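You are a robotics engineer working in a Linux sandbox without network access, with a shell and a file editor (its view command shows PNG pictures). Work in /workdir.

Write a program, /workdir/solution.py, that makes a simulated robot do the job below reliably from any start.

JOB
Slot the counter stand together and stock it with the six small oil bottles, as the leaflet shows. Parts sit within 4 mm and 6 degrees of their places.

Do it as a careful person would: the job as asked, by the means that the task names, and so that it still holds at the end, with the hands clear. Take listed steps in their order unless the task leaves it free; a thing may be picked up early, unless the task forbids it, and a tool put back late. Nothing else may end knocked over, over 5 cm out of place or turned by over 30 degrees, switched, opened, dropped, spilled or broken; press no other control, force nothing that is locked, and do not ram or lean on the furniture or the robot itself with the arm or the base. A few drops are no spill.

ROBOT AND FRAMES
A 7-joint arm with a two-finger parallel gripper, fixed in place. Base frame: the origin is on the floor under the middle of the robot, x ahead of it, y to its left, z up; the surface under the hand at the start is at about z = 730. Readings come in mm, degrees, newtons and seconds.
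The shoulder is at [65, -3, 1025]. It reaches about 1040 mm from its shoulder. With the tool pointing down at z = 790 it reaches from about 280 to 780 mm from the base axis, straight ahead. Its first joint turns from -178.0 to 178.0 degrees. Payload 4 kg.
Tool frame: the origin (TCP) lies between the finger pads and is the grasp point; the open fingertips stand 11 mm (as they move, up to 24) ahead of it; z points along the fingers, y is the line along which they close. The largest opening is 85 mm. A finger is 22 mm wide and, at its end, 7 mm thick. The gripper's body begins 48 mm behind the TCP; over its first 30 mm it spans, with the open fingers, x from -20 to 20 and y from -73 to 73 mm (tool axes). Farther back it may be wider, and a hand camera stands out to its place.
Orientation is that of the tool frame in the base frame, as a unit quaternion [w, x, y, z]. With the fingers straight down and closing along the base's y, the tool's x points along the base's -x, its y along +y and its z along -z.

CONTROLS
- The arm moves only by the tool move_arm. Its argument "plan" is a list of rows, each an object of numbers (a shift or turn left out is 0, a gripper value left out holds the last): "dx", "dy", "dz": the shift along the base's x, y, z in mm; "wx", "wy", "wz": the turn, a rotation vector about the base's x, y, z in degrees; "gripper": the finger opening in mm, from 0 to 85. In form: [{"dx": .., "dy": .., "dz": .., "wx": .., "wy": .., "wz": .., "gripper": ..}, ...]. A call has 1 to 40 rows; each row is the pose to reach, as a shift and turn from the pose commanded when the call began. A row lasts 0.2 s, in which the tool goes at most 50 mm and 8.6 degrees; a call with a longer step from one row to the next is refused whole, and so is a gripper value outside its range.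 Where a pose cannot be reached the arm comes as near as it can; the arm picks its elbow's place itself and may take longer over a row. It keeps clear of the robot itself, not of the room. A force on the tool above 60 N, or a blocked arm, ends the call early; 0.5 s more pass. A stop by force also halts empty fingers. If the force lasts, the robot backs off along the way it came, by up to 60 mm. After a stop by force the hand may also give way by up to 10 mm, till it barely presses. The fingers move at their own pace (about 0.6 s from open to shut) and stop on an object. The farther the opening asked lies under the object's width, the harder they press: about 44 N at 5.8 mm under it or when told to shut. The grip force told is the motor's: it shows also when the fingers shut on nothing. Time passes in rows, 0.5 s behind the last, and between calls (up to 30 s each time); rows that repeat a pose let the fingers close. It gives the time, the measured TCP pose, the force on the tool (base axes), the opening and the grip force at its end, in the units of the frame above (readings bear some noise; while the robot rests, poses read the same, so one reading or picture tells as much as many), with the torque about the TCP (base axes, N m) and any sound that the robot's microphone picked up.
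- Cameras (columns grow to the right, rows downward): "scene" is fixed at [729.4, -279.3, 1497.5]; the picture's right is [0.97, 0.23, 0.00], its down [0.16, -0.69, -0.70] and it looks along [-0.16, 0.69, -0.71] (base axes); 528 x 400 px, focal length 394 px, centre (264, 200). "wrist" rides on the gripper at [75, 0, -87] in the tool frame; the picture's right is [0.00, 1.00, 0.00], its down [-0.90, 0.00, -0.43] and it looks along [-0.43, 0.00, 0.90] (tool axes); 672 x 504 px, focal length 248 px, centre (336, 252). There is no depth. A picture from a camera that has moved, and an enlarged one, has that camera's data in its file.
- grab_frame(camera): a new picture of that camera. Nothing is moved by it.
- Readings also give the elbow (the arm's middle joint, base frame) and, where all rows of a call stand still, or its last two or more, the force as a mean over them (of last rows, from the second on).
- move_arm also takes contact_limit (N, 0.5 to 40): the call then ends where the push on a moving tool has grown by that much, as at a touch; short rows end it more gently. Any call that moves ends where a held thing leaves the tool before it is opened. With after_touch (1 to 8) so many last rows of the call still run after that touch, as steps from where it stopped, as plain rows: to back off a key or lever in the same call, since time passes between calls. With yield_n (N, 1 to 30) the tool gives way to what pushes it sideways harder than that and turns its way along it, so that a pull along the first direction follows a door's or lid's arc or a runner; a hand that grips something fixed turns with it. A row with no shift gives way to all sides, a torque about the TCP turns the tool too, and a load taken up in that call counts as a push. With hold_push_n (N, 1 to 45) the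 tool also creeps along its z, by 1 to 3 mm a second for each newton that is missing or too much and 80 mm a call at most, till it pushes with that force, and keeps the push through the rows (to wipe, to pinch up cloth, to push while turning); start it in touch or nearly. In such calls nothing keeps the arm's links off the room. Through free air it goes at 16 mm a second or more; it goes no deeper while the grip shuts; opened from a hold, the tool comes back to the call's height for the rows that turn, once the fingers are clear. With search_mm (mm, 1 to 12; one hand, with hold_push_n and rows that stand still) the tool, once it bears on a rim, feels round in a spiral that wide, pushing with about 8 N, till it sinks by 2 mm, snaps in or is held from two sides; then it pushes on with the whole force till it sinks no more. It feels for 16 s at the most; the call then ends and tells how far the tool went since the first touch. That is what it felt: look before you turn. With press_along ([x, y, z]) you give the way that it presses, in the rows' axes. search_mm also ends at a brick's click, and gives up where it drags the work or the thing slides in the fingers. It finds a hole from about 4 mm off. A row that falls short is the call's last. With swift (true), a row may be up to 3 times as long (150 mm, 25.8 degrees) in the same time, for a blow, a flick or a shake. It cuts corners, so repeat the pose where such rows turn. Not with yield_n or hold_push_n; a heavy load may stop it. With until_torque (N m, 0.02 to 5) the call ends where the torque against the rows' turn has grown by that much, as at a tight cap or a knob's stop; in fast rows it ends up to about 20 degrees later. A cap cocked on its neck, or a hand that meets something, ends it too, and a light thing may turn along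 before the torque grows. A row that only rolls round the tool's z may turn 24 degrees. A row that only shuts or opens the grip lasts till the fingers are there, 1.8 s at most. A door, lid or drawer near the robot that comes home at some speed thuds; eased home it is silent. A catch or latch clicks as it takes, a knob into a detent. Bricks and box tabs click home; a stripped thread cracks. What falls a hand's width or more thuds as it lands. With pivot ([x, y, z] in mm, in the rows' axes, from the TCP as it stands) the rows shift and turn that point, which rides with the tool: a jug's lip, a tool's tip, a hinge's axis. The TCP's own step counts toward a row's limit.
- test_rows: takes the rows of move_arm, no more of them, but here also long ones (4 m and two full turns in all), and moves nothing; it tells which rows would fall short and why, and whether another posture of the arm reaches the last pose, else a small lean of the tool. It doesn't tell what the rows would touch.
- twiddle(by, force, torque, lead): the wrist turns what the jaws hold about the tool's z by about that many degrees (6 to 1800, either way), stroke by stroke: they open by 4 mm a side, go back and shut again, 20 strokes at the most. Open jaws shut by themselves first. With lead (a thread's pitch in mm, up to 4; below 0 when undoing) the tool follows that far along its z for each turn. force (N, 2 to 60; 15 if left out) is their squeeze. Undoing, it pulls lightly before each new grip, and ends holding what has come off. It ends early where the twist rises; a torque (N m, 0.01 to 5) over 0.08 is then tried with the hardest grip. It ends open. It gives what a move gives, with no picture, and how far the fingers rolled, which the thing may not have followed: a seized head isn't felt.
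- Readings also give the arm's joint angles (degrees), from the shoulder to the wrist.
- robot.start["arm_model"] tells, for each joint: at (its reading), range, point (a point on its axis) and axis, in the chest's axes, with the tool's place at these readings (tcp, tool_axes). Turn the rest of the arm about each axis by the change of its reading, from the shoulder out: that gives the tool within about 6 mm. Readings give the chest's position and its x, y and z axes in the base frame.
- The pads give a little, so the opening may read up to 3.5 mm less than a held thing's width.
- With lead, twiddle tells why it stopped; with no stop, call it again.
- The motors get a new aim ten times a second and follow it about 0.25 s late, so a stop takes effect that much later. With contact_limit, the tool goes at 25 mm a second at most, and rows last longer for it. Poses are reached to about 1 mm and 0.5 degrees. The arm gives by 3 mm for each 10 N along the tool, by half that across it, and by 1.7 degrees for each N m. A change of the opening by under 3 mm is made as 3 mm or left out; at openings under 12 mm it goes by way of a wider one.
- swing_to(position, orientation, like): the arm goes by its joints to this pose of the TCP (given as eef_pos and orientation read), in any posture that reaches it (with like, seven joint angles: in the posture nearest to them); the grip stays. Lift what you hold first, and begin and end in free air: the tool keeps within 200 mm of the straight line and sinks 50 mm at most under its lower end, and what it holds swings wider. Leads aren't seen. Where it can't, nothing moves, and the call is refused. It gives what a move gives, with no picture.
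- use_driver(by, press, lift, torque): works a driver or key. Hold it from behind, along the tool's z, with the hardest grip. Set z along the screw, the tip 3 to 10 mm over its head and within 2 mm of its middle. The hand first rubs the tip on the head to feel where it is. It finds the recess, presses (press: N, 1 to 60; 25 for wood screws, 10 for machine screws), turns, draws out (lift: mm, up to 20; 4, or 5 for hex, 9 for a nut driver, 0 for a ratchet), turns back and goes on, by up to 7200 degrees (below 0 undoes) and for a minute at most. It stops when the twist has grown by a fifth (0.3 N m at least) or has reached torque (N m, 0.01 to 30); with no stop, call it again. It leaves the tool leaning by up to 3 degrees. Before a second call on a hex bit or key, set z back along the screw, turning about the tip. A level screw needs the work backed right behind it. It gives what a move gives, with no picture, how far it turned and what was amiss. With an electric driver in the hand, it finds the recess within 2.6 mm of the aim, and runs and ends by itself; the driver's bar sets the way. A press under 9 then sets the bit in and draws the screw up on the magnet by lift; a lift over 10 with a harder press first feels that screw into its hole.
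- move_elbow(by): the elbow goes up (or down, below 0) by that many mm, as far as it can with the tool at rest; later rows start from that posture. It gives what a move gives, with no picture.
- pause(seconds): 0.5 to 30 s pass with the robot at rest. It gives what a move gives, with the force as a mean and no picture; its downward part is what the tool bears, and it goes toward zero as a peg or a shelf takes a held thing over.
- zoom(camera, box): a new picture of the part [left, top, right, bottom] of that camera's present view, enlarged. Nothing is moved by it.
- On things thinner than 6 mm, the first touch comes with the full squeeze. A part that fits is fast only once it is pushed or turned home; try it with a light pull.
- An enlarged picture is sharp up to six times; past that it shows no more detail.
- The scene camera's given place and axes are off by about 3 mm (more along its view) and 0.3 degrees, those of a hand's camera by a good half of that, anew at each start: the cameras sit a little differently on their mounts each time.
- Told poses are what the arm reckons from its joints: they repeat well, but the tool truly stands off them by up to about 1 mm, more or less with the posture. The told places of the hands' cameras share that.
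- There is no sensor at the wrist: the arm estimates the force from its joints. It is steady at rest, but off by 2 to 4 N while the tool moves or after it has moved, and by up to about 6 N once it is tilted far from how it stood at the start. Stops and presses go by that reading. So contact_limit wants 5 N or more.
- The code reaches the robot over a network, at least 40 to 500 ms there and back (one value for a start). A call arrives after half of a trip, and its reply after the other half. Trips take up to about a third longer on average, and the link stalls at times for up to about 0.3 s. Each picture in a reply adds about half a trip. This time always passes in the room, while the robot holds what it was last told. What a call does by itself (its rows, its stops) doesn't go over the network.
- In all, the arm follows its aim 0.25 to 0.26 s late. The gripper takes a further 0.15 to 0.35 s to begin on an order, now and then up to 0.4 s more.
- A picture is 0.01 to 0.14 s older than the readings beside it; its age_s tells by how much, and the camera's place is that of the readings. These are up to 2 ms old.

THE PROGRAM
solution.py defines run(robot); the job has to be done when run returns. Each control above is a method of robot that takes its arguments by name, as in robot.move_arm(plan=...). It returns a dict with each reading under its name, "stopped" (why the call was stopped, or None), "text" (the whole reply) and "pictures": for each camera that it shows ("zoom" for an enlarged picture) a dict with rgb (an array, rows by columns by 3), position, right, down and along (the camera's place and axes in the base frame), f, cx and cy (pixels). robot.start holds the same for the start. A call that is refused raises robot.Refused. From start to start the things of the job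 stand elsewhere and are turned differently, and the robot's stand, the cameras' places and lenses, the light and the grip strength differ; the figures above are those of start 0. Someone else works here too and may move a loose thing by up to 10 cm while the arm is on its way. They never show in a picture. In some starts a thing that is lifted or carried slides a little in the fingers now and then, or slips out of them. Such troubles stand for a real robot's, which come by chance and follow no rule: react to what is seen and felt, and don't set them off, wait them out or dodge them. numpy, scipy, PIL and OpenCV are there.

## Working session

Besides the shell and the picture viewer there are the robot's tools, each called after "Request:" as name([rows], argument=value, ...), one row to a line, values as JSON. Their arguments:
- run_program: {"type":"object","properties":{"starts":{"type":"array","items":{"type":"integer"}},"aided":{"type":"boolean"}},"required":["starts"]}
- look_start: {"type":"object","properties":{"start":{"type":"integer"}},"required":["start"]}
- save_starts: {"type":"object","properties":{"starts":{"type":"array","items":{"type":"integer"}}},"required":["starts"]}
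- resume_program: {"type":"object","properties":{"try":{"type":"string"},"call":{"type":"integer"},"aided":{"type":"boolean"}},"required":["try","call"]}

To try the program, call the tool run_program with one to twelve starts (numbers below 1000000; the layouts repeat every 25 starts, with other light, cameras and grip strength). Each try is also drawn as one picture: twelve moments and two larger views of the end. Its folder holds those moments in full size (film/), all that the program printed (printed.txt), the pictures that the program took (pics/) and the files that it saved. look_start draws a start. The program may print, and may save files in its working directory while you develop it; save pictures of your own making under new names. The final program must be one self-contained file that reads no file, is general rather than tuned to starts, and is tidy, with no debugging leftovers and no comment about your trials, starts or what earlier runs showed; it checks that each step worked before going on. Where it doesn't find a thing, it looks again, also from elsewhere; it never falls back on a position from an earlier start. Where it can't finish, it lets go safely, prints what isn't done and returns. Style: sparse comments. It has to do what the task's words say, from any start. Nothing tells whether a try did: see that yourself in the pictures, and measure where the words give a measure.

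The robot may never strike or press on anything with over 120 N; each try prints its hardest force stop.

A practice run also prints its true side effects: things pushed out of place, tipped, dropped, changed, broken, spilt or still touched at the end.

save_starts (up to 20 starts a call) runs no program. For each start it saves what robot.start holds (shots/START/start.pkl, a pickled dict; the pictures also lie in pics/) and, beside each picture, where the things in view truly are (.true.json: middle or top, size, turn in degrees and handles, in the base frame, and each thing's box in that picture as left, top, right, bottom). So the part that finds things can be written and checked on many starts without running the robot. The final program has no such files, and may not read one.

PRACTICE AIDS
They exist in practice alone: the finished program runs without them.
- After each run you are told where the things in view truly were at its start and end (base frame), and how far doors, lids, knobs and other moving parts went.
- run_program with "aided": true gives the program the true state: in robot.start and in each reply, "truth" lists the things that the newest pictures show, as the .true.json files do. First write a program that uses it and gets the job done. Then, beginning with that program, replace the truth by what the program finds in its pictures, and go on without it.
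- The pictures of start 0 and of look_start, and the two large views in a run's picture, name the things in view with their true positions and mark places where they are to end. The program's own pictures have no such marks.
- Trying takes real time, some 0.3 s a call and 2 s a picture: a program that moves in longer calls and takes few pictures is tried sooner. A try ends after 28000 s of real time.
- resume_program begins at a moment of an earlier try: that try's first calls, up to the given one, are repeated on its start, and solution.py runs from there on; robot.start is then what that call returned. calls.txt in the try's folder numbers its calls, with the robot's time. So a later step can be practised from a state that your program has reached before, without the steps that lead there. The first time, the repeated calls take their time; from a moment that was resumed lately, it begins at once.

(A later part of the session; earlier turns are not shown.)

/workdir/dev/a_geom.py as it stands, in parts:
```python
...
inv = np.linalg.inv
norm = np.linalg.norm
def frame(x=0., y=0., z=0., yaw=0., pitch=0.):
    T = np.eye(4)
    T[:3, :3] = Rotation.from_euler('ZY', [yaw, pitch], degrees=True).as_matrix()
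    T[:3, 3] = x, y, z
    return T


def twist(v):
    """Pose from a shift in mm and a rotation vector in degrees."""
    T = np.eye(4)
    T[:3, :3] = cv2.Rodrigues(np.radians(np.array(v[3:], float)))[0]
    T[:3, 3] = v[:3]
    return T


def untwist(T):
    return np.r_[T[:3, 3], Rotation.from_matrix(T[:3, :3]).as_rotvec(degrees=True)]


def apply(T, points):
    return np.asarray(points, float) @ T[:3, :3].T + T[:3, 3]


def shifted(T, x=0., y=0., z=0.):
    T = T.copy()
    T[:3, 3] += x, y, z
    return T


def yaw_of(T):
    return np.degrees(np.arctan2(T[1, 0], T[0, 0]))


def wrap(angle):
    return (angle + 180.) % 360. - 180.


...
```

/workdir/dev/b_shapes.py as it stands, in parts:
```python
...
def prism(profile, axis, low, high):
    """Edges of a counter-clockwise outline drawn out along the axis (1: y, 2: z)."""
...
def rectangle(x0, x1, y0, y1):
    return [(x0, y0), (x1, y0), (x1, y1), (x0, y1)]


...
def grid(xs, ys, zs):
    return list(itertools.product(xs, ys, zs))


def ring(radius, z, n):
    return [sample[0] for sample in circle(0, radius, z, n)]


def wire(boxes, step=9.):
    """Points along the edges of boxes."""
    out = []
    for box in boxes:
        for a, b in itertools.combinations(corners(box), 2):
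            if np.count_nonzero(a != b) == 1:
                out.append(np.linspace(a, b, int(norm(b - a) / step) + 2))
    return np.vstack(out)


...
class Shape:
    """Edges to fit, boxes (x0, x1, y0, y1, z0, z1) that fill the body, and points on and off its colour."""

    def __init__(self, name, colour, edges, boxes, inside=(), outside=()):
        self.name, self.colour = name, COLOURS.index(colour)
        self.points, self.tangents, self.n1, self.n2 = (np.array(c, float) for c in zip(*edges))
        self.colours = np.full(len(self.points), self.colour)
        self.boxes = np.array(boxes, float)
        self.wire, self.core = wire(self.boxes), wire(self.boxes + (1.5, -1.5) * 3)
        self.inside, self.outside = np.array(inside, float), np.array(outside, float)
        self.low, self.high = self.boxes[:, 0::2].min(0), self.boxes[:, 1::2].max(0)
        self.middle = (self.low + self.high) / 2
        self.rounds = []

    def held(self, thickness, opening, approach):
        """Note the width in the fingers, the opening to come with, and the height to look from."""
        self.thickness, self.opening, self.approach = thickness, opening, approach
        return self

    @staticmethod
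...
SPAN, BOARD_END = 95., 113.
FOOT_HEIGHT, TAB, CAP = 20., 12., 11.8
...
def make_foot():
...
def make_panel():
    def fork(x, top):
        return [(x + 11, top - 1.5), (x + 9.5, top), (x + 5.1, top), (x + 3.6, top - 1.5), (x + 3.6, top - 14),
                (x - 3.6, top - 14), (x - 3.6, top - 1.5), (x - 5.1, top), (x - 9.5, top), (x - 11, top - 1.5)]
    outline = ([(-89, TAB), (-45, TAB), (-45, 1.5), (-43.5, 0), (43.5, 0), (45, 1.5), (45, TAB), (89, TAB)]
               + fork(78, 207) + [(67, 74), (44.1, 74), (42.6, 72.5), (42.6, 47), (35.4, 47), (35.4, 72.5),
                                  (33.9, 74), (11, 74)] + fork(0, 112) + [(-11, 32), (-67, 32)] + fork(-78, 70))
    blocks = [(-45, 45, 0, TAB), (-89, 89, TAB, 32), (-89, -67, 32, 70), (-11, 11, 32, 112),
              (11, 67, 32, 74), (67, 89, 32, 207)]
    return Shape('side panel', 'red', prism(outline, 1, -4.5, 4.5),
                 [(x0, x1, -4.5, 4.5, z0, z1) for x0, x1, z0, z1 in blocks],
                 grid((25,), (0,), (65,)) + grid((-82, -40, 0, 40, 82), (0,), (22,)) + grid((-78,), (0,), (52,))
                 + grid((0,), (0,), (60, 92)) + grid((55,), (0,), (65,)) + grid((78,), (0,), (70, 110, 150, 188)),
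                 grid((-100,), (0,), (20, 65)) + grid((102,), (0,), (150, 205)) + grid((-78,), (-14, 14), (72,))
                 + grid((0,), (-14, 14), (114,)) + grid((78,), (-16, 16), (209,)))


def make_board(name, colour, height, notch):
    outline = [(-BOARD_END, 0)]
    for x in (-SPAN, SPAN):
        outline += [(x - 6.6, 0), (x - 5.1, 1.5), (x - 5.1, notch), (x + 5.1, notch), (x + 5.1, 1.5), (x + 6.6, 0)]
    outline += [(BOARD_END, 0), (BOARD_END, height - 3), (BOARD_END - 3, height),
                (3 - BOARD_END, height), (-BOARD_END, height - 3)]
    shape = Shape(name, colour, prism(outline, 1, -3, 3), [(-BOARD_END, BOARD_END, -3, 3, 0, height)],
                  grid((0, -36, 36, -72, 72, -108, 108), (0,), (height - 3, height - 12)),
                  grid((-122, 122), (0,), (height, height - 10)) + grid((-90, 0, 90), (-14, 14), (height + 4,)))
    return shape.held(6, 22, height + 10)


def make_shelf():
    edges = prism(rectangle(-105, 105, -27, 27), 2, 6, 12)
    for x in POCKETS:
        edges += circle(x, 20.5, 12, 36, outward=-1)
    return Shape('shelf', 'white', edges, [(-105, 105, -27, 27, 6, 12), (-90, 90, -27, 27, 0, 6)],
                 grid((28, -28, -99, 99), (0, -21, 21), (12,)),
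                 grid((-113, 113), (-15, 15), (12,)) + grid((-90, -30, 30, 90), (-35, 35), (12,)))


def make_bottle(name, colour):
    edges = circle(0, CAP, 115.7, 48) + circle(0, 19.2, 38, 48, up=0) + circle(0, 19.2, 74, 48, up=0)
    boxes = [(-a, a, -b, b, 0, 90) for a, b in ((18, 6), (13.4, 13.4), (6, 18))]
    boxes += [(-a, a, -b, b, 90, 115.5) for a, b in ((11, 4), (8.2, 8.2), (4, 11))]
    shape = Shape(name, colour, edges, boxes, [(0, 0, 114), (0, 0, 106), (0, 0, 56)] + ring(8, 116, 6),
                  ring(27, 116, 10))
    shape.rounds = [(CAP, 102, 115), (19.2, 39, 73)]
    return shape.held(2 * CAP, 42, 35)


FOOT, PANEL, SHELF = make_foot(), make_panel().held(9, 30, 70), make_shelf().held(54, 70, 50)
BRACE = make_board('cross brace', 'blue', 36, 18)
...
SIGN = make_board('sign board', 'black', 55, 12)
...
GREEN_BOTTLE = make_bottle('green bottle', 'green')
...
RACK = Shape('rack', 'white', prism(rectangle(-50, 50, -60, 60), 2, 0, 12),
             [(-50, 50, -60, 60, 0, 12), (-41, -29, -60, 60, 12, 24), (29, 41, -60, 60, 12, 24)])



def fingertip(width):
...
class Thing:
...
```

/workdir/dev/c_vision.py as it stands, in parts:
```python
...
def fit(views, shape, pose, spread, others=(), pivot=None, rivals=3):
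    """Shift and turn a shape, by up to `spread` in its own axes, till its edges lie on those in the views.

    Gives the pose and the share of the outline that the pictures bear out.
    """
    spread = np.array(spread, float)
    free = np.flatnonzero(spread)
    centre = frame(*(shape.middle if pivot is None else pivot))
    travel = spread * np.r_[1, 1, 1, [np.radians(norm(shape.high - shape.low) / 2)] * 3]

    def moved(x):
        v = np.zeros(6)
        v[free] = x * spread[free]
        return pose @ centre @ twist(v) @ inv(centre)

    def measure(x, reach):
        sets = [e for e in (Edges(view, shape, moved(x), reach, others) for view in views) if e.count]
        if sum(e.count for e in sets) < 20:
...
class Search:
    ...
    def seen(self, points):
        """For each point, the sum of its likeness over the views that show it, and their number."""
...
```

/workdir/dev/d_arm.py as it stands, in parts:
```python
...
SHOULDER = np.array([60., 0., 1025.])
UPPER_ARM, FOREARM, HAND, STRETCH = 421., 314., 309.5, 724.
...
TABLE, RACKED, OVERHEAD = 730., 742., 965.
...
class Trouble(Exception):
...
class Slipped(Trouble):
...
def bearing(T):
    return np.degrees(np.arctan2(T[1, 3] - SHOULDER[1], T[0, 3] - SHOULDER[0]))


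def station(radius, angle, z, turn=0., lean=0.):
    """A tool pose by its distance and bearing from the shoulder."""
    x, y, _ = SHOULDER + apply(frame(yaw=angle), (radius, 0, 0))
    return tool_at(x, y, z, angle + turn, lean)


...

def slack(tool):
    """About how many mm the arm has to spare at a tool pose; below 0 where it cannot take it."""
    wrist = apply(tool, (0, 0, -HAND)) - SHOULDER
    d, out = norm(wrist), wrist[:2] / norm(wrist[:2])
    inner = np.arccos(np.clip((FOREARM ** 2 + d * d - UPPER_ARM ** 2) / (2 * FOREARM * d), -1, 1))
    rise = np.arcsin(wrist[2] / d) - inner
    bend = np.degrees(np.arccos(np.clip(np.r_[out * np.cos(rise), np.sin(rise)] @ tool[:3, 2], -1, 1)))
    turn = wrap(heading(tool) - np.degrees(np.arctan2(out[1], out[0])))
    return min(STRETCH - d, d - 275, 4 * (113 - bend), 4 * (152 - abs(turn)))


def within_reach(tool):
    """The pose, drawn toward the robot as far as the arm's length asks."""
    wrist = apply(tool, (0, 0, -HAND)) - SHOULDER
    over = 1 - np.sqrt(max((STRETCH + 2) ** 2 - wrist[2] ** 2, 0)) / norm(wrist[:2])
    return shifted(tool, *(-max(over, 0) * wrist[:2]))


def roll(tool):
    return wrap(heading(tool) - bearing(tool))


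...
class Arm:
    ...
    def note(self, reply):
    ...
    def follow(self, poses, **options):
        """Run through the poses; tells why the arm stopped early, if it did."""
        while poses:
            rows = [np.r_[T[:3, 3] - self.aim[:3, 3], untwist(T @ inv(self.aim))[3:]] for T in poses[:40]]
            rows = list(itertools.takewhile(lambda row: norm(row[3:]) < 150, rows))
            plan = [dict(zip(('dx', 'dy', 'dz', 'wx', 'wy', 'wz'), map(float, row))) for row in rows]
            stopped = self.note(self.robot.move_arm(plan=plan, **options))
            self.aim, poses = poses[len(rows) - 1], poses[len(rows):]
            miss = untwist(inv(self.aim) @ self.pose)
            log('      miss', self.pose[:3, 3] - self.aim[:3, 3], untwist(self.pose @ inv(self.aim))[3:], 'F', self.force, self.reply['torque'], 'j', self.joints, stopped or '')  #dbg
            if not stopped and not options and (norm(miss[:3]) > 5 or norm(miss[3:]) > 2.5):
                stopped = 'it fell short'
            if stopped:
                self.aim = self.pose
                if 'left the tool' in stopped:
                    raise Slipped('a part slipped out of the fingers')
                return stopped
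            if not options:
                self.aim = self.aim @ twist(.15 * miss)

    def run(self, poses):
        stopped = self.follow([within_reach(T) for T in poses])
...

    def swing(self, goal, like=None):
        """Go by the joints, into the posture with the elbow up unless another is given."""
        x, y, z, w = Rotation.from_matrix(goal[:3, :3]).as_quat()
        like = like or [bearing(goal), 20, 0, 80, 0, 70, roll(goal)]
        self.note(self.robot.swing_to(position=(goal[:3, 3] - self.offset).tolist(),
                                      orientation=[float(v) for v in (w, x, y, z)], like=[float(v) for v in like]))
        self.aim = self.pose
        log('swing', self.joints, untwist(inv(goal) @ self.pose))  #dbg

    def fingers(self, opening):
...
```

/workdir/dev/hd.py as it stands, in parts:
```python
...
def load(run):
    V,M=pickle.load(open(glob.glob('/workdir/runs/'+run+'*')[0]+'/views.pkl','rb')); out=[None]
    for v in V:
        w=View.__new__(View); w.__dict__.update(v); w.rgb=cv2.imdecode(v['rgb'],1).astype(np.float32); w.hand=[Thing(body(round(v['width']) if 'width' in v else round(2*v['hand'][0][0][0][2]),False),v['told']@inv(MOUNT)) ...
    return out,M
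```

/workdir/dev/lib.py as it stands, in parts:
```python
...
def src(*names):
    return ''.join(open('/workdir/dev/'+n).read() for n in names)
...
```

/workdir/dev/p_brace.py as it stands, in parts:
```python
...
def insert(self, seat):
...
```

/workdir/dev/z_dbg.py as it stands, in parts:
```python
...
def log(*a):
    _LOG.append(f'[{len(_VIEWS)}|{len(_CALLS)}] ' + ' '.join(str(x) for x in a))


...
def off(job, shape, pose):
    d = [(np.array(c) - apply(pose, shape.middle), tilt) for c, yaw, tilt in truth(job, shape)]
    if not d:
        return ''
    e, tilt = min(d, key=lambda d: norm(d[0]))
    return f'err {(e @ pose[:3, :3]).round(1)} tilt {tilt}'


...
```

```bash
cd /workdir && python - <<'EOF'
import re
def sub(path, old, new, count=1):
    s=open(path).read()
    assert old in s, (path, old)
    open(path,'w').write(s.replace(old,new,count))

# ---- shapes
p='dev/b_shapes.py'
sub(p,'''def wire(boxes, step=9.):''','''def along_rim(profile, axis, level, depth):
    """Points that lie `depth` inside an outline (outside, if below 0), at a level on the axis."""
    outline, out = np.array(profile, np.float32), []
    for a, b in zip(outline, np.roll(outline, -1, 0)):
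        n = round(norm(b - a) / 14)
        for t in (np.arange(n) + .5) / max(n, 1):
            p = a + (b - a) * t + (b - a)[::-1] * (-1, 1) / norm(b - a) * depth
            if cv2.pointPolygonTest(outline, tuple(map(float, p)), True) / depth > .9:
                out.append(np.insert(p, axis, level))
    return out


def wire(boxes, step=9.):''')
sub(p,'''    """Edges to fit, boxes (x0, x1, y0, y1, z0, z1) that fill the body, and points on and off its colour."""

    def __init__(self, name, colour, edges, boxes, inside=(), outside=()):''','''    """Edges to fit, boxes (x0, x1, y0, y1, z0, z1) that fill the body, and points on and off its colour.

    `inside` and `outside` suit the part as it stands, seen from above; `on` and `off` suit any pose.
    """

    def __init__(self, name, colour, edges, boxes, inside=(), outside=(), on=(), off=()):''')
sub(p,'''        self.inside, self.outside = np.array(inside, float), np.array(outside, float)
''','''        self.inside, self.outside, self.on, self.off = (np.array(p, float) for p in (inside, outside, on, off))
''')
sub(p,'''        self.rounds = []

    def held(self, thickness, opening, approach):
        """Note the width in the fingers, the opening to come with, and the height to look from."""
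        self.thickness, self.opening, self.approach = thickness, opening, approach
        return self
''','''        size = self.high - self.low
        self.radii = np.sqrt(size @ size - size ** 2) / 2
        self.rounds = []
''')
sub(p,'''                 + grid((0,), (-14, 14), (114,)) + grid((78,), (-16, 16), (209,)))''',
'''                 + grid((0,), (-14, 14), (114,)) + grid((78,), (-16, 16), (209,)),
                 along_rim(outline, 1, 0, 4), along_rim(outline, 1, 0, -7))''')
sub(p,'''    shape = Shape(name, colour, prism(outline, 1, -3, 3), [(-BOARD_END, BOARD_END, -3, 3, 0, height)],
                  grid((0, -36, 36, -72, 72, -108, 108), (0,), (height - 3, height - 12)),
                  grid((-122, 122), (0,), (height, height - 10)) + grid((-90, 0, 90), (-14, 14), (height + 4,)))
    return shape.held(6, 22, height + 10)''','''    return Shape(name, colour, prism(outline, 1, -3, 3), [(-BOARD_END, BOARD_END, -3, 3, 0, height)],
                 grid((0, -36, 36, -72, 72, -108, 108), (0,), (height - 3, height - 12)),
                 grid((-122, 122), (0,), (height, height - 10)) + grid((-90, 0, 90), (-14, 14), (height + 4,)),
                 along_rim(outline, 1, 0, 3), along_rim(outline, 1, 0, -5))''')
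sub(p,'''    edges = prism(rectangle(-105, 105, -27, 27), 2, 6, 12)
''','''    outline = rectangle(-105, 105, -27, 27)
    edges = prism(outline, 2, 6, 12)
''')
sub(p,'''                 grid((-113, 113), (-15, 15), (12,)) + grid((-90, -30, 30, 90), (-35, 35), (12,)))''',
'''                 grid((-113, 113), (-15, 15), (12,)) + grid((-90, -30, 30, 90), (-35, 35), (12,)),
                 along_rim(outline, 2, 9, 3), along_rim(outline, 2, 9, -7))''')
sub(p,'''                  ring(27, 116, 10))
    shape.rounds = [(CAP, 102, 115), (19.2, 39, 73)]
    return shape.held(2 * CAP, 42, 35)


FOOT, PANEL, SHELF = make_foot(), make_panel().held(9, 30, 70), make_shelf().held(54, 70, 50)''',
'''                  ring(27, 116, 10), ring(8, 106, 6) + ring(8, 112, 6) + ring(14, 44, 6) + ring(14, 68, 6),
                  ring(20, 111, 8) + ring(6, 125, 4) + ring(28, 56, 8))
    shape.rounds = [(CAP, 102, 115), (19.2, 39, 73)]
    return shape


FOOT, PANEL, SHELF = make_foot(), make_panel(), make_shelf()''')
sub(p,'''(29, 41, -60, 60, 12, 24)])


''','''(29, 41, -60, 60, 12, 24)])

''')

# ---- vision
p='dev/c_vision.py'
sub(p,'''    """Shift and turn a shape, by up to `spread` in its own axes, till its edges lie on those in the views.
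''','''    """Shift and turn a shape by up to `spread`, in its own axes or a pivot's, till its edges lie on those seen.
''')
sub(p,'''    centre = frame(*(shape.middle if pivot is None else pivot))
    travel = spread * np.r_[1, 1, 1, [np.radians(norm(shape.high - shape.low) / 2)] * 3]
''','''    centre = frame(*shape.middle) if pivot is None else pivot
    travel = spread * np.r_[1, 1, 1, np.radians(np.abs(shape.radii @ centre[:3, :3] ** 2))]
''')
s=open(p).read()
s+='''


class Hull:
    """The share of views in which each cell of a space over the table has the colour of a shape."""

    def __init__(self, search, around, radius, step):
        self.shape, self.step = search.shape, step
        self.low = np.array([around[0] - radius, around[1] - radius, TABLE + 2 - step])
        cells = np.indices([int(length / step) for length in (2 * radius, 2 * radius, 260)])
        total, looks = search.seen(self.low + step * np.moveaxis(cells, 0, -1))
        self.share = total / (looks + .3)
        self.share[..., 0] = -1

    def score(self, turn, middle):
        """How well the shape fills the hull, for rotation matrices and places of its middle."""
        def at(points):
            p = (points - self.shape.middle) @ turn.swapaxes(-1, -2) + middle[..., None, :]
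            return ndimage.map_coordinates(self.share, np.moveaxis(p - self.low, -1, 0) / self.step,
                                           order=1, mode='nearest')
        return at(self.shape.on).mean(-1) - at(self.shape.off).clip(0).mean(-1)

    def climb(self, spot, n=500):
        """The best of many random poses around a spot, each improved by random steps."""
        rng = np.random.default_rng(0)
        rolls = np.where(rng.random(n) < .6, rng.choice((-90, 90), n), rng.uniform(-180, 180, n))
        turn = Rotation.from_euler('ZYX', np.c_[rng.uniform(-180, 180, n), rng.normal(0, 12, n), rolls], degrees=True)
        middle = spot + turn.apply(self.shape.middle - self.shape.on.mean(0)) + rng.normal(0, (10, 10, 5), (n, 3))
        turn = turn.as_matrix()
        score = self.score(turn, middle)
        for k, size in enumerate(np.geomspace(14, 1.5, 90)):
            steps = rng.normal(0, size, (n, 6)) * (rng.random((n, 6)) < .5)
            new_turn = turn @ Rotation.from_rotvec(steps[:, 3:] / self.shape.radii).as_matrix()
            new_middle = middle + np.einsum('nij,nj->ni', turn, steps[:, :3])
            new_score = self.score(new_turn, new_middle)
            better = new_score > score
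            turn[better], middle[better], score[better] = new_turn[better], new_middle[better], new_score[better]
            if k % 15 == 14:
                best = np.repeat(np.argsort(-score), 2)[:n]
                turn, middle, score = turn[best], middle[best], score[best]
        pose = frame(*middle[0])
        pose[:3, :3] = turn[0]
        return score[0], Thing(self.shape, pose @ frame(*-self.shape.middle))

    def guesses(self, count):
        """Places, best first, where the shape may lie in any pose."""
        blobs, n = ndimage.label(self.share > .55, np.ones((3, 3, 3)))
        sizes = np.bincount(blobs.ravel())[1:] * self.step ** 3
        labels = [k + 1 for k in np.argsort(-sizes)[:10] if sizes[k] > 1500]
        spots = [self.low + self.step * np.array(c) for c in ndimage.center_of_mass(blobs > 0, blobs, labels)]
        out = []
        for score, thing in sorted(map(self.climb, spots), key=lambda result: -result[0]):
            log('    hull', self.shape.name, round(score, 2), thing.middle(), off(self, self.shape, thing.pose))  #dbg
            if score > .25 and not any(map(thing.overlaps, out)):
                out.append(thing)
        return out[:count]
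'''
open(p,'w').write(s)

# ---- arm
p='dev/d_arm.py'
s=open(p).read()
a=s.index('def slack(tool):'); b=s.index('def within_reach')
s=s[:a]+'''def posture(tool):
    """The joint angles at a tool pose, with the elbow up; the sixth is below 0 where the wrist bends upward."""
    wrist = apply(tool, (0, 0, -HAND)) - SHOULDER
    d = norm(wrist)
    upper, lower = (np.degrees(np.arccos(np.clip((a * a + d * d - b * b) / (2 * a * d), -1, 1)))
                    for a, b in ((UPPER_ARM, FOREARM), (FOREARM, UPPER_ARM)))
    first, sink = np.degrees(np.arctan2(wrist[1], wrist[0])), np.degrees(np.arccos(wrist[2] / d))
    hand = inv(frame(yaw=first, pitch=sink + lower)) @ tool
    fifth, sixth = np.degrees(np.arctan2(hand[1, 2], hand[0, 2])), np.degrees(np.arccos(np.clip(hand[2, 2], -1, 1)))
    if abs(fifth) > 115:
        fifth, sixth = wrap(fifth + 180), -sixth
    seventh = wrap(180 - yaw_of(inv(frame(yaw=fifth, pitch=sixth)) @ hand))
    return np.array([first, sink - upper, 0, upper + lower, -fifth, sixth, seventh])


def slack(tool):
    """About how many mm the arm has to spare at a tool pose; below 0 where it cannot take it."""
    d, joints = norm(apply(tool, (0, 0, -HAND)) - SHOULDER), np.abs(posture(tool))
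    return min(STRETCH - d, d - 262, 4 * (113 - joints[5]), 4 * (155 - joints[6]))


def awkward(tool):
    """Whether straight moves to this pose may wind the wrist up to its stops."""
    joints = posture(tool)
    return joints[5] < -5 or joints[5] > 20 and abs(joints[6]) > 168


'''+s[b:]
s=s.replace('''            miss = untwist(inv(self.aim) @ self.pose)
''','''            miss = untwist(inv(self.aim) @ self.pose)
''')
s=s.replace('''            if not stopped and not options and (norm(miss[:3]) > 5 or norm(miss[3:]) > 2.5):
                stopped = 'it fell short'
            if stopped:
                self.aim = self.pose
                if 'left the tool' in stopped:
                    raise Slipped('a part slipped out of the fingers')
                return stopped
            if not options:
''','''            if stopped:
                self.aim = self.pose
                if 'left the tool' in stopped:
                    raise Slipped('a part slipped out of the fingers')
                return stopped
            if norm(miss[:3]) > 9 or norm(miss[3:]) > 4:
                return 'it fell short'
            if not options:
''')
s=s.replace('''    def swing(self, goal, like=None):
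        """Go by the joints, into the posture with the elbow up unless another is given."""
        x, y, z, w = Rotation.from_matrix(goal[:3, :3]).as_quat()
        like = like or [bearing(goal), 20, 0, 80, 0, 70, roll(goal)]
        self.note(self.robot.swing_to(position=(goal[:3, 3] - self.offset).tolist(),
                                      orientation=[float(v) for v in (w, x, y, z)], like=[float(v) for v in like]))
        self.aim = self.pose
        log('swing', self.joints, untwist(inv(goal) @ self.pose))  #dbg
''','''    def swing(self, goal, like):
        """Go by the joints, into the posture that is nearest to `like`."""
        x, y, z, w = Rotation.from_matrix(goal[:3, :3]).as_quat().tolist()
        stopped = self.note(self.robot.swing_to(position=(goal[:3, 3] - self.offset).tolist(),
                                                orientation=[w, x, y, z], like=like.tolist()))
        self.aim = self.pose
        log('swing', self.joints, like.round(), untwist(inv(goal) @ self.pose), stopped or '')  #dbg
        if stopped:
            raise Trouble(f'the arm was stopped: {stopped}')
''')
open(p,'w').write(s)
EOF
cat > /tmp/t.py <<'EOF'
exec(open('/workdir/dev/lib.py').read()); exec(src('a_geom.py','b_shapes.py','c_vision.py','d_arm.py'))
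np.set_printoptions(precision=1,suppress=True)
m=pickle.load(open('/workdir/shots/0/start.pkl','rb'))['arm_model']
def fk(q):
    T=np.eye(4); T[:3,:3]=np.array(m['tool_axes']).T; T[:3,3]=m['tcp']
    for j in range(6,-1,-1):
        M=frame(*m['point'][j])@twist(np.r_[0,0,0,np.array(m['axis'][j])*(q[j]-m['at'][j])])@frame(*-np.array(m['point'][j]))
        T=M@T
    return shifted(T,z=1024.7)
for a in ((480,-14,1090,0,0),(540,-20,930,0,66),(600,20,900,70,45),(600,20,850,-90,66),(520,30,850,25,66),(500,30,800,170,30)):
    T=station(*a); q=posture(T); print(q, untwist(inv(T)@fk(q)), round(slack(T)), awkward(T))
print(len(PANEL.on),len(PANEL.off),len(SIGN.on),len(SIGN.off),len(SHELF.on),len(SHELF.off), SIGN.radii, GREEN_BOTTLE.radii)
EOF
python /tmp/t.py
```

```text
[-14.   23.3   0.   69.    0.   87.8   0. ] [ 0.3 -1.3  0.5 -0.  -0.  -0. ] 101 False
[-20.   35.1   0.  142.1  -0.  -63.2   0. ] [-0.8 -1.4  0.3  0.   0.  -0. ] -3 True
[ -1.4  47.9   0.   78.9 -50.8  65.8 118.7] [ 0.4  0.3  1.2 -0.  -0.  -0. ] 145 False
[  45.2   72.7    0.    51.    56.1   95.7 -130.9] [-1.2  0.6 -0.6 -0.   0.  -0. ] 59 False
[  5.6  51.5   0.  135.8  47.2 -70.8   5.8] [-0.5 -1.3  0.9  0.   0.  -0. ] 32 True
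[ 27.6  63.1   0.   54.8  -3.8  91.8 173.3] [-0.3  1.3  0.6  0.   0.  -0. ] -73 True
63 55 45 45 38 38 [ 27.7 116.3 113. ] [60.5 60.5 25.5]
```

```bash
cd /workdir; ls; ls dev; wc -l dev/*.py; cat dev/build.py
```

```text
dev
pics
runs
shots
solution.py
start0
tab.py
a_geom.py
b_shapes.py
base.py
build.py
c_vision.py
d_arm.py
e_job.py
exp.py
hd.py
lg.sh
lib.py
mont.py
p_brace.py
p_sing.py
t_cal.py
t_cal2.py
t_col.py
t_det.py
t_fit.py
tr.py
util.py
vw.py
x_motion0.py
z_dbg.py
   64 dev/a_geom.py
  253 dev/b_shapes.py
   60 dev/base.py
   11 dev/build.py
  336 dev/c_vision.py
  156 dev/d_arm.py
  610 dev/e_job.py
   16 dev/exp.py
    9 dev/hd.py
   26 dev/lib.py
   11 dev/mont.py
   55 dev/p_brace.py
   16 dev/p_sing.py
   26 dev/t_cal.py
   20 dev/t_cal2.py
   42 dev/t_col.py
   10 dev/t_det.py
   23 dev/t_fit.py
   20 dev/tr.py
   21 dev/util.py
   12 dev/vw.py
   38 dev/x_motion0.py
   78 dev/z_dbg.py
 1913 total
import sys,re
D='/workdir/dev/'
s=''.join(open(D+n).read() for n in ('a_geom.py','b_shapes.py','c_vision.py','d_arm.py','e_job.py'))
if len(sys.argv)>1 and sys.argv[1]=='final':
    s=''.join(l for l in s.splitlines(True) if not l.rstrip().endswith('#dbg'))
else:
    s+=open(D+'z_dbg.py').read()
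    for p in sys.argv[1:]: s+='\n\n'+open(D+p).read()
s=re.sub(r'\n{4,}','\n\n\n',s)
open('/workdir/solution.py','w').write(s)
compile(s,'solution.py','exec'); print(len(s.splitlines()),'lines')
```

```bash
cd /workdir; cat dev/a_geom.py dev/b_shapes.py
```

```text
"""Slot the counter stand together and stock it, as its leaflet shows.

Parts are found by colour, placed by fitting their outlines to wrist pictures,
measured again in the fingers, and set in with a guarded descent.
Poses are 4x4 matrices in mm. A part's frame has its origin at the middle of
its underside, x along its length and y across the faces that are gripped.
"""
import functools
import itertools

import cv2
import numpy as np
from scipy import ndimage
from scipy.optimize import least_squares
from scipy.spatial.transform import Rotation

inv = np.linalg.inv
norm = np.linalg.norm


def frame(x=0., y=0., z=0., yaw=0., pitch=0.):
    T = np.eye(4)
    T[:3, :3] = Rotation.from_euler('ZY', [yaw, pitch], degrees=True).as_matrix()
    T[:3, 3] = x, y, z
    return T


def twist(v):
    """Pose from a shift in mm and a rotation vector in degrees."""
    T = np.eye(4)
    T[:3, :3] = cv2.Rodrigues(np.radians(np.array(v[3:], float)))[0]
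    T[:3, 3] = v[:3]
    return T


def untwist(T):
    return np.r_[T[:3, 3], Rotation.from_matrix(T[:3, :3]).as_rotvec(degrees=True)]


def apply(T, points):
    return np.asarray(points, float) @ T[:3, :3].T + T[:3, 3]


def shifted(T, x=0., y=0., z=0.):
    T = T.copy()
    T[:3, 3] += x, y, z
    return T


def yaw_of(T):
    return np.degrees(np.arctan2(T[1, 0], T[0, 0]))


def wrap(angle):
    return (angle + 180.) % 360. - 180.


FINGERS_DOWN = np.diag([1., -1., -1., 1.])


def tool_at(x, y, z, side, lean=0.):
    """Fingers down with the camera toward the bearing `side`; with lean they point that way too."""
    return frame(x, y, z, side, -lean) @ FINGERS_DOWN


# ---------------------------------------------------------------- shapes

def edge(a, b, n1, n2, step=3.):
    """Samples along an edge: point, direction and the normals of the two faces."""
    a, b = np.array(a, float), np.array(b, float)
    length = norm(b - a)
    if length < 3.5:
        return []
    n = max(1, int((length - 2) / step))
    return [(a + (b - a) * (1 + (length - 2) * (i + .5) / n) / length, (b - a) / length, n1, n2)
            for i in range(n)]


def prism(profile, axis, low, high):
    """Edges of a counter-clockwise outline drawn out along the axis (1: y, 2: z)."""
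    def lift(p, c):
        return np.insert(np.array(p, float), axis, c)
    pts = np.array(profile, float)
    runs = np.roll(pts, -1, 0) - pts
    normals = runs[:, ::-1] * (1, -1) / norm(runs, axis=1)[:, None]
    out = []
    for i, p in enumerate(pts):
        side = lift(normals[i], 0)
        for c, way in ((low, -1), (high, 1)):
            out += edge(lift(p, c), lift(p + runs[i], c), side, lift((0, 0), way))
        out += edge(lift(p, low), lift(p, high), lift(normals[i - 1], 0), side, (high - low) / 7)
    return out


def circle(x, radius, z, n, outward=1, up=1):
    out = []
    for a in np.arange(n) * 2 * np.pi / n:
        r = np.array([np.cos(a), np.sin(a), 0.])
        out.append((r * radius + (x, 0, z), np.array([-r[1], r[0], 0.]), r * outward, np.array([0., 0., up])))
    return out


def rectangle(x0, x1, y0, y1):
    return [(x0, y0), (x1, y0), (x1, y1), (x0, y1)]


def corners(box):
    return np.array(list(itertools.product(*np.reshape(box, (3, 2)))), float)


def grid(xs, ys, zs):
    return list(itertools.product(xs, ys, zs))


def ring(radius, z, n):
    return [sample[0] for sample in circle(0, radius, z, n)]


def along_rim(profile, axis, level, depth):
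    """Points that lie `depth` inside an outline (outside, if below 0), at a level on the axis."""
    outline, out = np.array(profile, np.float32), []
    for a, b in zip(outline, np.roll(outline, -1, 0)):
        n = round(norm(b - a) / 14)
        for t in (np.arange(n) + .5) / max(n, 1):
            p = a + (b - a) * t + (b - a)[::-1] * (-1, 1) / norm(b - a) * depth
            if cv2.pointPolygonTest(outline, tuple(map(float, p)), True) / depth > .9:
                out.append(np.insert(p, axis, level))
    return out


def wire(boxes, step=9.):
    """Points along the edges of boxes."""
    out = []
    for box in boxes:
        for a, b in itertools.combinations(corners(box), 2):
            if np.count_nonzero(a != b) == 1:
                out.append(np.linspace(a, b, int(norm(b - a) / step) + 2))
    return np.vstack(out)


COLOURS = ('brown', 'red', 'blue', 'green', 'yellow', 'black', 'white')


class Shape:
    """Edges to fit, boxes (x0, x1, y0, y1, z0, z1) that fill the body, and points on and off its colour.

    `inside` and `outside` suit the part as it stands, seen from above; `on` and `off` suit any pose.
    """

    def __init__(self, name, colour, edges, boxes, inside=(), outside=(), on=(), off=()):
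        self.name, self.colour = name, COLOURS.index(colour)
        self.points, self.tangents, self.n1, self.n2 = (np.array(c, float) for c in zip(*edges))
        self.colours = np.full(len(self.points), self.colour)
        self.boxes = np.array(boxes, float)
        self.wire, self.core = wire(self.boxes), wire(self.boxes + (1.5, -1.5) * 3)
        self.inside, self.outside, self.on, self.off = (np.array(p, float) for p in (inside, outside, on, off))
        self.low, self.high = self.boxes[:, 0::2].min(0), self.boxes[:, 1::2].max(0)
        self.middle = (self.low + self.high) / 2
        size = self.high - self.low
        self.radii = np.sqrt(size @ size - size ** 2) / 2
        self.rounds = []

    @staticmethod
    def joined(members):
        """One shape from (shape, pose) pairs that lie square to each other."""
        edges, boxes = [], []
        for shape, T in members:
            edges += zip(apply(T, shape.points), *(v @ T[:3, :3].T for v in (shape.tangents, shape.n1, shape.n2)))
            for box in shape.boxes:
                c = apply(T, corners(box))
                boxes.append(np.c_[c.min(0), c.max(0)].ravel())
        whole = Shape('stand', 'brown', edges, boxes)
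        whole.colours = np.concatenate([shape.colours for shape, _ in members])
        return whole


SPAN, BOARD_END = 95., 113.
FOOT_HEIGHT, TAB, CAP = 20., 12., 11.8
POCKETS = (-57., 0., 57.)


def make_foot():
    edges = prism(rectangle(-125, 125, -95, 95), 2, 0, FOOT_HEIGHT)
    edges = [e for e in edges if e[0][2] > 1]
    for x in (-SPAN, SPAN):
        slot = rectangle(x - 5.1, x + 5.1, -45.6, 45.6)[::-1]
        edges += [e for e in prism(slot, 2, 0, FOOT_HEIGHT) if e[0][2] > FOOT_HEIGHT - 1]
    return Shape('foot', 'brown', edges, [(-125, 125, -95, 95, 0, FOOT_HEIGHT)],
                 grid((0, -60, 60, -118, 118), (0, -88, 88), (20,)),
                 grid((-135, 135), (-80, 0, 80), (20,)) + grid((-110, -40, 40, 110), (-105, 105), (20,)))


def make_panel():
    def fork(x, top):
        return [(x + 11, top - 1.5), (x + 9.5, top), (x + 5.1, top), (x + 3.6, top - 1.5), (x + 3.6, top - 14),
                (x - 3.6, top - 14), (x - 3.6, top - 1.5), (x - 5.1, top), (x - 9.5, top), (x - 11, top - 1.5)]
    outline = ([(-89, TAB), (-45, TAB), (-45, 1.5), (-43.5, 0), (43.5, 0), (45, 1.5), (45, TAB), (89, TAB)]
               + fork(78, 207) + [(67, 74), (44.1, 74), (42.6, 72.5), (42.6, 47), (35.4, 47), (35.4, 72.5),
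                                  (33.9, 74), (11, 74)] + fork(0, 112) + [(-11, 32), (-67, 32)] + fork(-78, 70))
    blocks = [(-45, 45, 0, TAB), (-89, 89, TAB, 32), (-89, -67, 32, 70), (-11, 11, 32, 112),
              (11, 67, 32, 74), (67, 89, 32, 207)]
    return Shape('side panel', 'red', prism(outline, 1, -4.5, 4.5),
                 [(x0, x1, -4.5, 4.5, z0, z1) for x0, x1, z0, z1 in blocks],
                 grid((25,), (0,), (65,)) + grid((-82, -40, 0, 40, 82), (0,), (22,)) + grid((-78,), (0,), (52,))
                 + grid((0,), (0,), (60, 92)) + grid((55,), (0,), (65,)) + grid((78,), (0,), (70, 110, 150, 188)),
                 grid((-100,), (0,), (20, 65)) + grid((102,), (0,), (150, 205)) + grid((-78,), (-14, 14), (72,))
                 + grid((0,), (-14, 14), (114,)) + grid((78,), (-16, 16), (209,)),
                 along_rim(outline, 1, 0, 4), along_rim(outline, 1, 0, -7))


def make_board(name, colour, height, notch):
    outline = [(-BOARD_END, 0)]
    for x in (-SPAN, SPAN):
        outline += [(x - 6.6, 0), (x - 5.1, 1.5), (x - 5.1, notch), (x + 5.1, notch), (x + 5.1, 1.5), (x + 6.6, 0)]
    outline += [(BOARD_END, 0), (BOARD_END, height - 3), (BOARD_END - 3, height),
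                (3 - BOARD_END, height), (-BOARD_END, height - 3)]
    return Shape(name, colour, prism(outline, 1, -3, 3), [(-BOARD_END, BOARD_END, -3, 3, 0, height)],
                 grid((0, -36, 36, -72, 72, -108, 108), (0,), (height - 3, height - 12)),
                 grid((-122, 122), (0,), (height, height - 10)) + grid((-90, 0, 90), (-14, 14), (height + 4,)),
                 along_rim(outline, 1, 0, 3), along_rim(outline, 1, 0, -5))


def make_shelf():
    outline = rectangle(-105, 105, -27, 27)
    edges = prism(outline, 2, 6, 12)
    for x in POCKETS:
        edges += circle(x, 20.5, 12, 36, outward=-1)
    return Shape('shelf', 'white', edges, [(-105, 105, -27, 27, 6, 12), (-90, 90, -27, 27, 0, 6)],
                 grid((28, -28, -99, 99), (0, -21, 21), (12,)),
                 grid((-113, 113), (-15, 15), (12,)) + grid((-90, -30, 30, 90), (-35, 35), (12,)),
                 along_rim(outline, 2, 9, 3), along_rim(outline, 2, 9, -7))


def make_bottle(name, colour):
    edges = circle(0, CAP, 115.7, 48) + circle(0, 19.2, 38, 48, up=0) + circle(0, 19.2, 74, 48, up=0)
    boxes = [(-a, a, -b, b, 0, 90) for a, b in ((18, 6), (13.4, 13.4), (6, 18))]
    boxes += [(-a, a, -b, b, 90, 115.5) for a, b in ((11, 4), (8.2, 8.2), (4, 11))]
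    shape = Shape(name, colour, edges, boxes, [(0, 0, 114), (0, 0, 106), (0, 0, 56)] + ring(8, 116, 6),
                  ring(27, 116, 10), ring(8, 106, 6) + ring(8, 112, 6) + ring(14, 44, 6) + ring(14, 68, 6),
                  ring(20, 111, 8) + ring(6, 125, 4) + ring(28, 56, 8))
    shape.rounds = [(CAP, 102, 115), (19.2, 39, 73)]
    return shape


FOOT, PANEL, SHELF = make_foot(), make_panel(), make_shelf()
BRACE = make_board('cross brace', 'blue', 36, 18)
GREEN_RAIL = make_board('green rail', 'green', 28, 12)
YELLOW_RAIL = make_board('yellow rail', 'yellow', 28, 12)
SIGN = make_board('sign board', 'black', 55, 12)
BOARDS = (BRACE, SIGN, GREEN_RAIL, YELLOW_RAIL)
GREEN_BOTTLE = make_bottle('green bottle', 'green')
YELLOW_BOTTLE = make_bottle('yellow bottle', 'yellow')
RACK = Shape('rack', 'white', prism(rectangle(-50, 50, -60, 60), 2, 0, 12),
             [(-50, 50, -60, 60, 0, 12), (-41, -29, -60, 60, 12, 24), (29, 41, -60, 60, 12, 24)])


def fingertip(width):
    """How far the fingertips stand ahead of the TCP."""
    return np.sqrt(57. ** 2 - (width / 2 - 6) ** 2) - 32.8


class Body:
    """The hand at one opening, as boxes in the tool frame: all of it, or what its camera can see."""
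    colour = None

    def __init__(self, width, whole):
        tip, h = fingertip(width), width / 2
        finger = [(11, h, h + 7.5, tip - 38, tip), (11, h + 7, h + 14, tip - 40, tip - 6),
                  (20, max(h - 16, min(h, 6)), h + 15, -70, tip - 37), (14, h + 14, h + 24, tip - 58, tip - 39),
                  (14, h + 20, h + 32, tip - 62, tip - 45), (12, 20, h / 2 + 48, -70, tip - 55),
                  (12, 20, max(64, h + 31), -95, tip - 68)]
        boxes = [(-x, x, *sorted((side * y0, side * y1)), z0, z1) for x, y0, y1, z0, z1 in finger for side in (1, -1)]
        boxes.append((-20, 20, -20, 20, -78, -48))
        if whole:
            boxes += [(-a, a, -b, b, -300, -78) for a, b in ((45, 20), (35, 35), (20, 45))]
            boxes += [(-68, -38, -19, 19, -112, -72), (56, 97, -19, 19, -122, -76), (40, 86, -47, 47, -205, -138)]
        else:
            boxes.append((-68, 38, -38, 38, -112, -74))
        self.boxes = np.array(boxes, float)
        self.wire = wire(self.boxes)


@functools.lru_cache(None)
def body(width, whole=True):
    return Body(width, whole)


class Thing:
    def __init__(self, shape, pose):
        self.shape, self.pose = shape, pose

    def points(self):
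        return apply(self.pose, self.shape.wire)

    def middle(self):
        return apply(self.pose, self.shape.middle)

    def overlaps(self, other):
        return box_distance(apply(inv(other.pose) @ self.pose, self.shape.core), other.shape.boxes) < -.5


def box_distance(points, boxes):
    beyond = np.maximum(boxes[:, 0::2] - points[:, None], points[:, None] - boxes[:, 1::2])
    return (norm(np.maximum(beyond, 0), axis=2) + np.minimum(beyond.max(2), 0)).min()


def gap(a, a_pose, b, b_pose, enough=30.):
    """The least distance between two bodies, up to `enough`."""
    least, T = enough, inv(b_pose) @ a_pose
    for one, other, pose in ((a, b, T), (b, a, inv(T))):
        p = apply(pose, one.wire)
        low, high = other.boxes[:, 0::2].min(0), other.boxes[:, 1::2].max(0)
        p = p[np.all((p > low - least) & (p < high + least), axis=1)]
        if len(p):
            least = min(least, box_distance(p, other.boxes))
    return least
```

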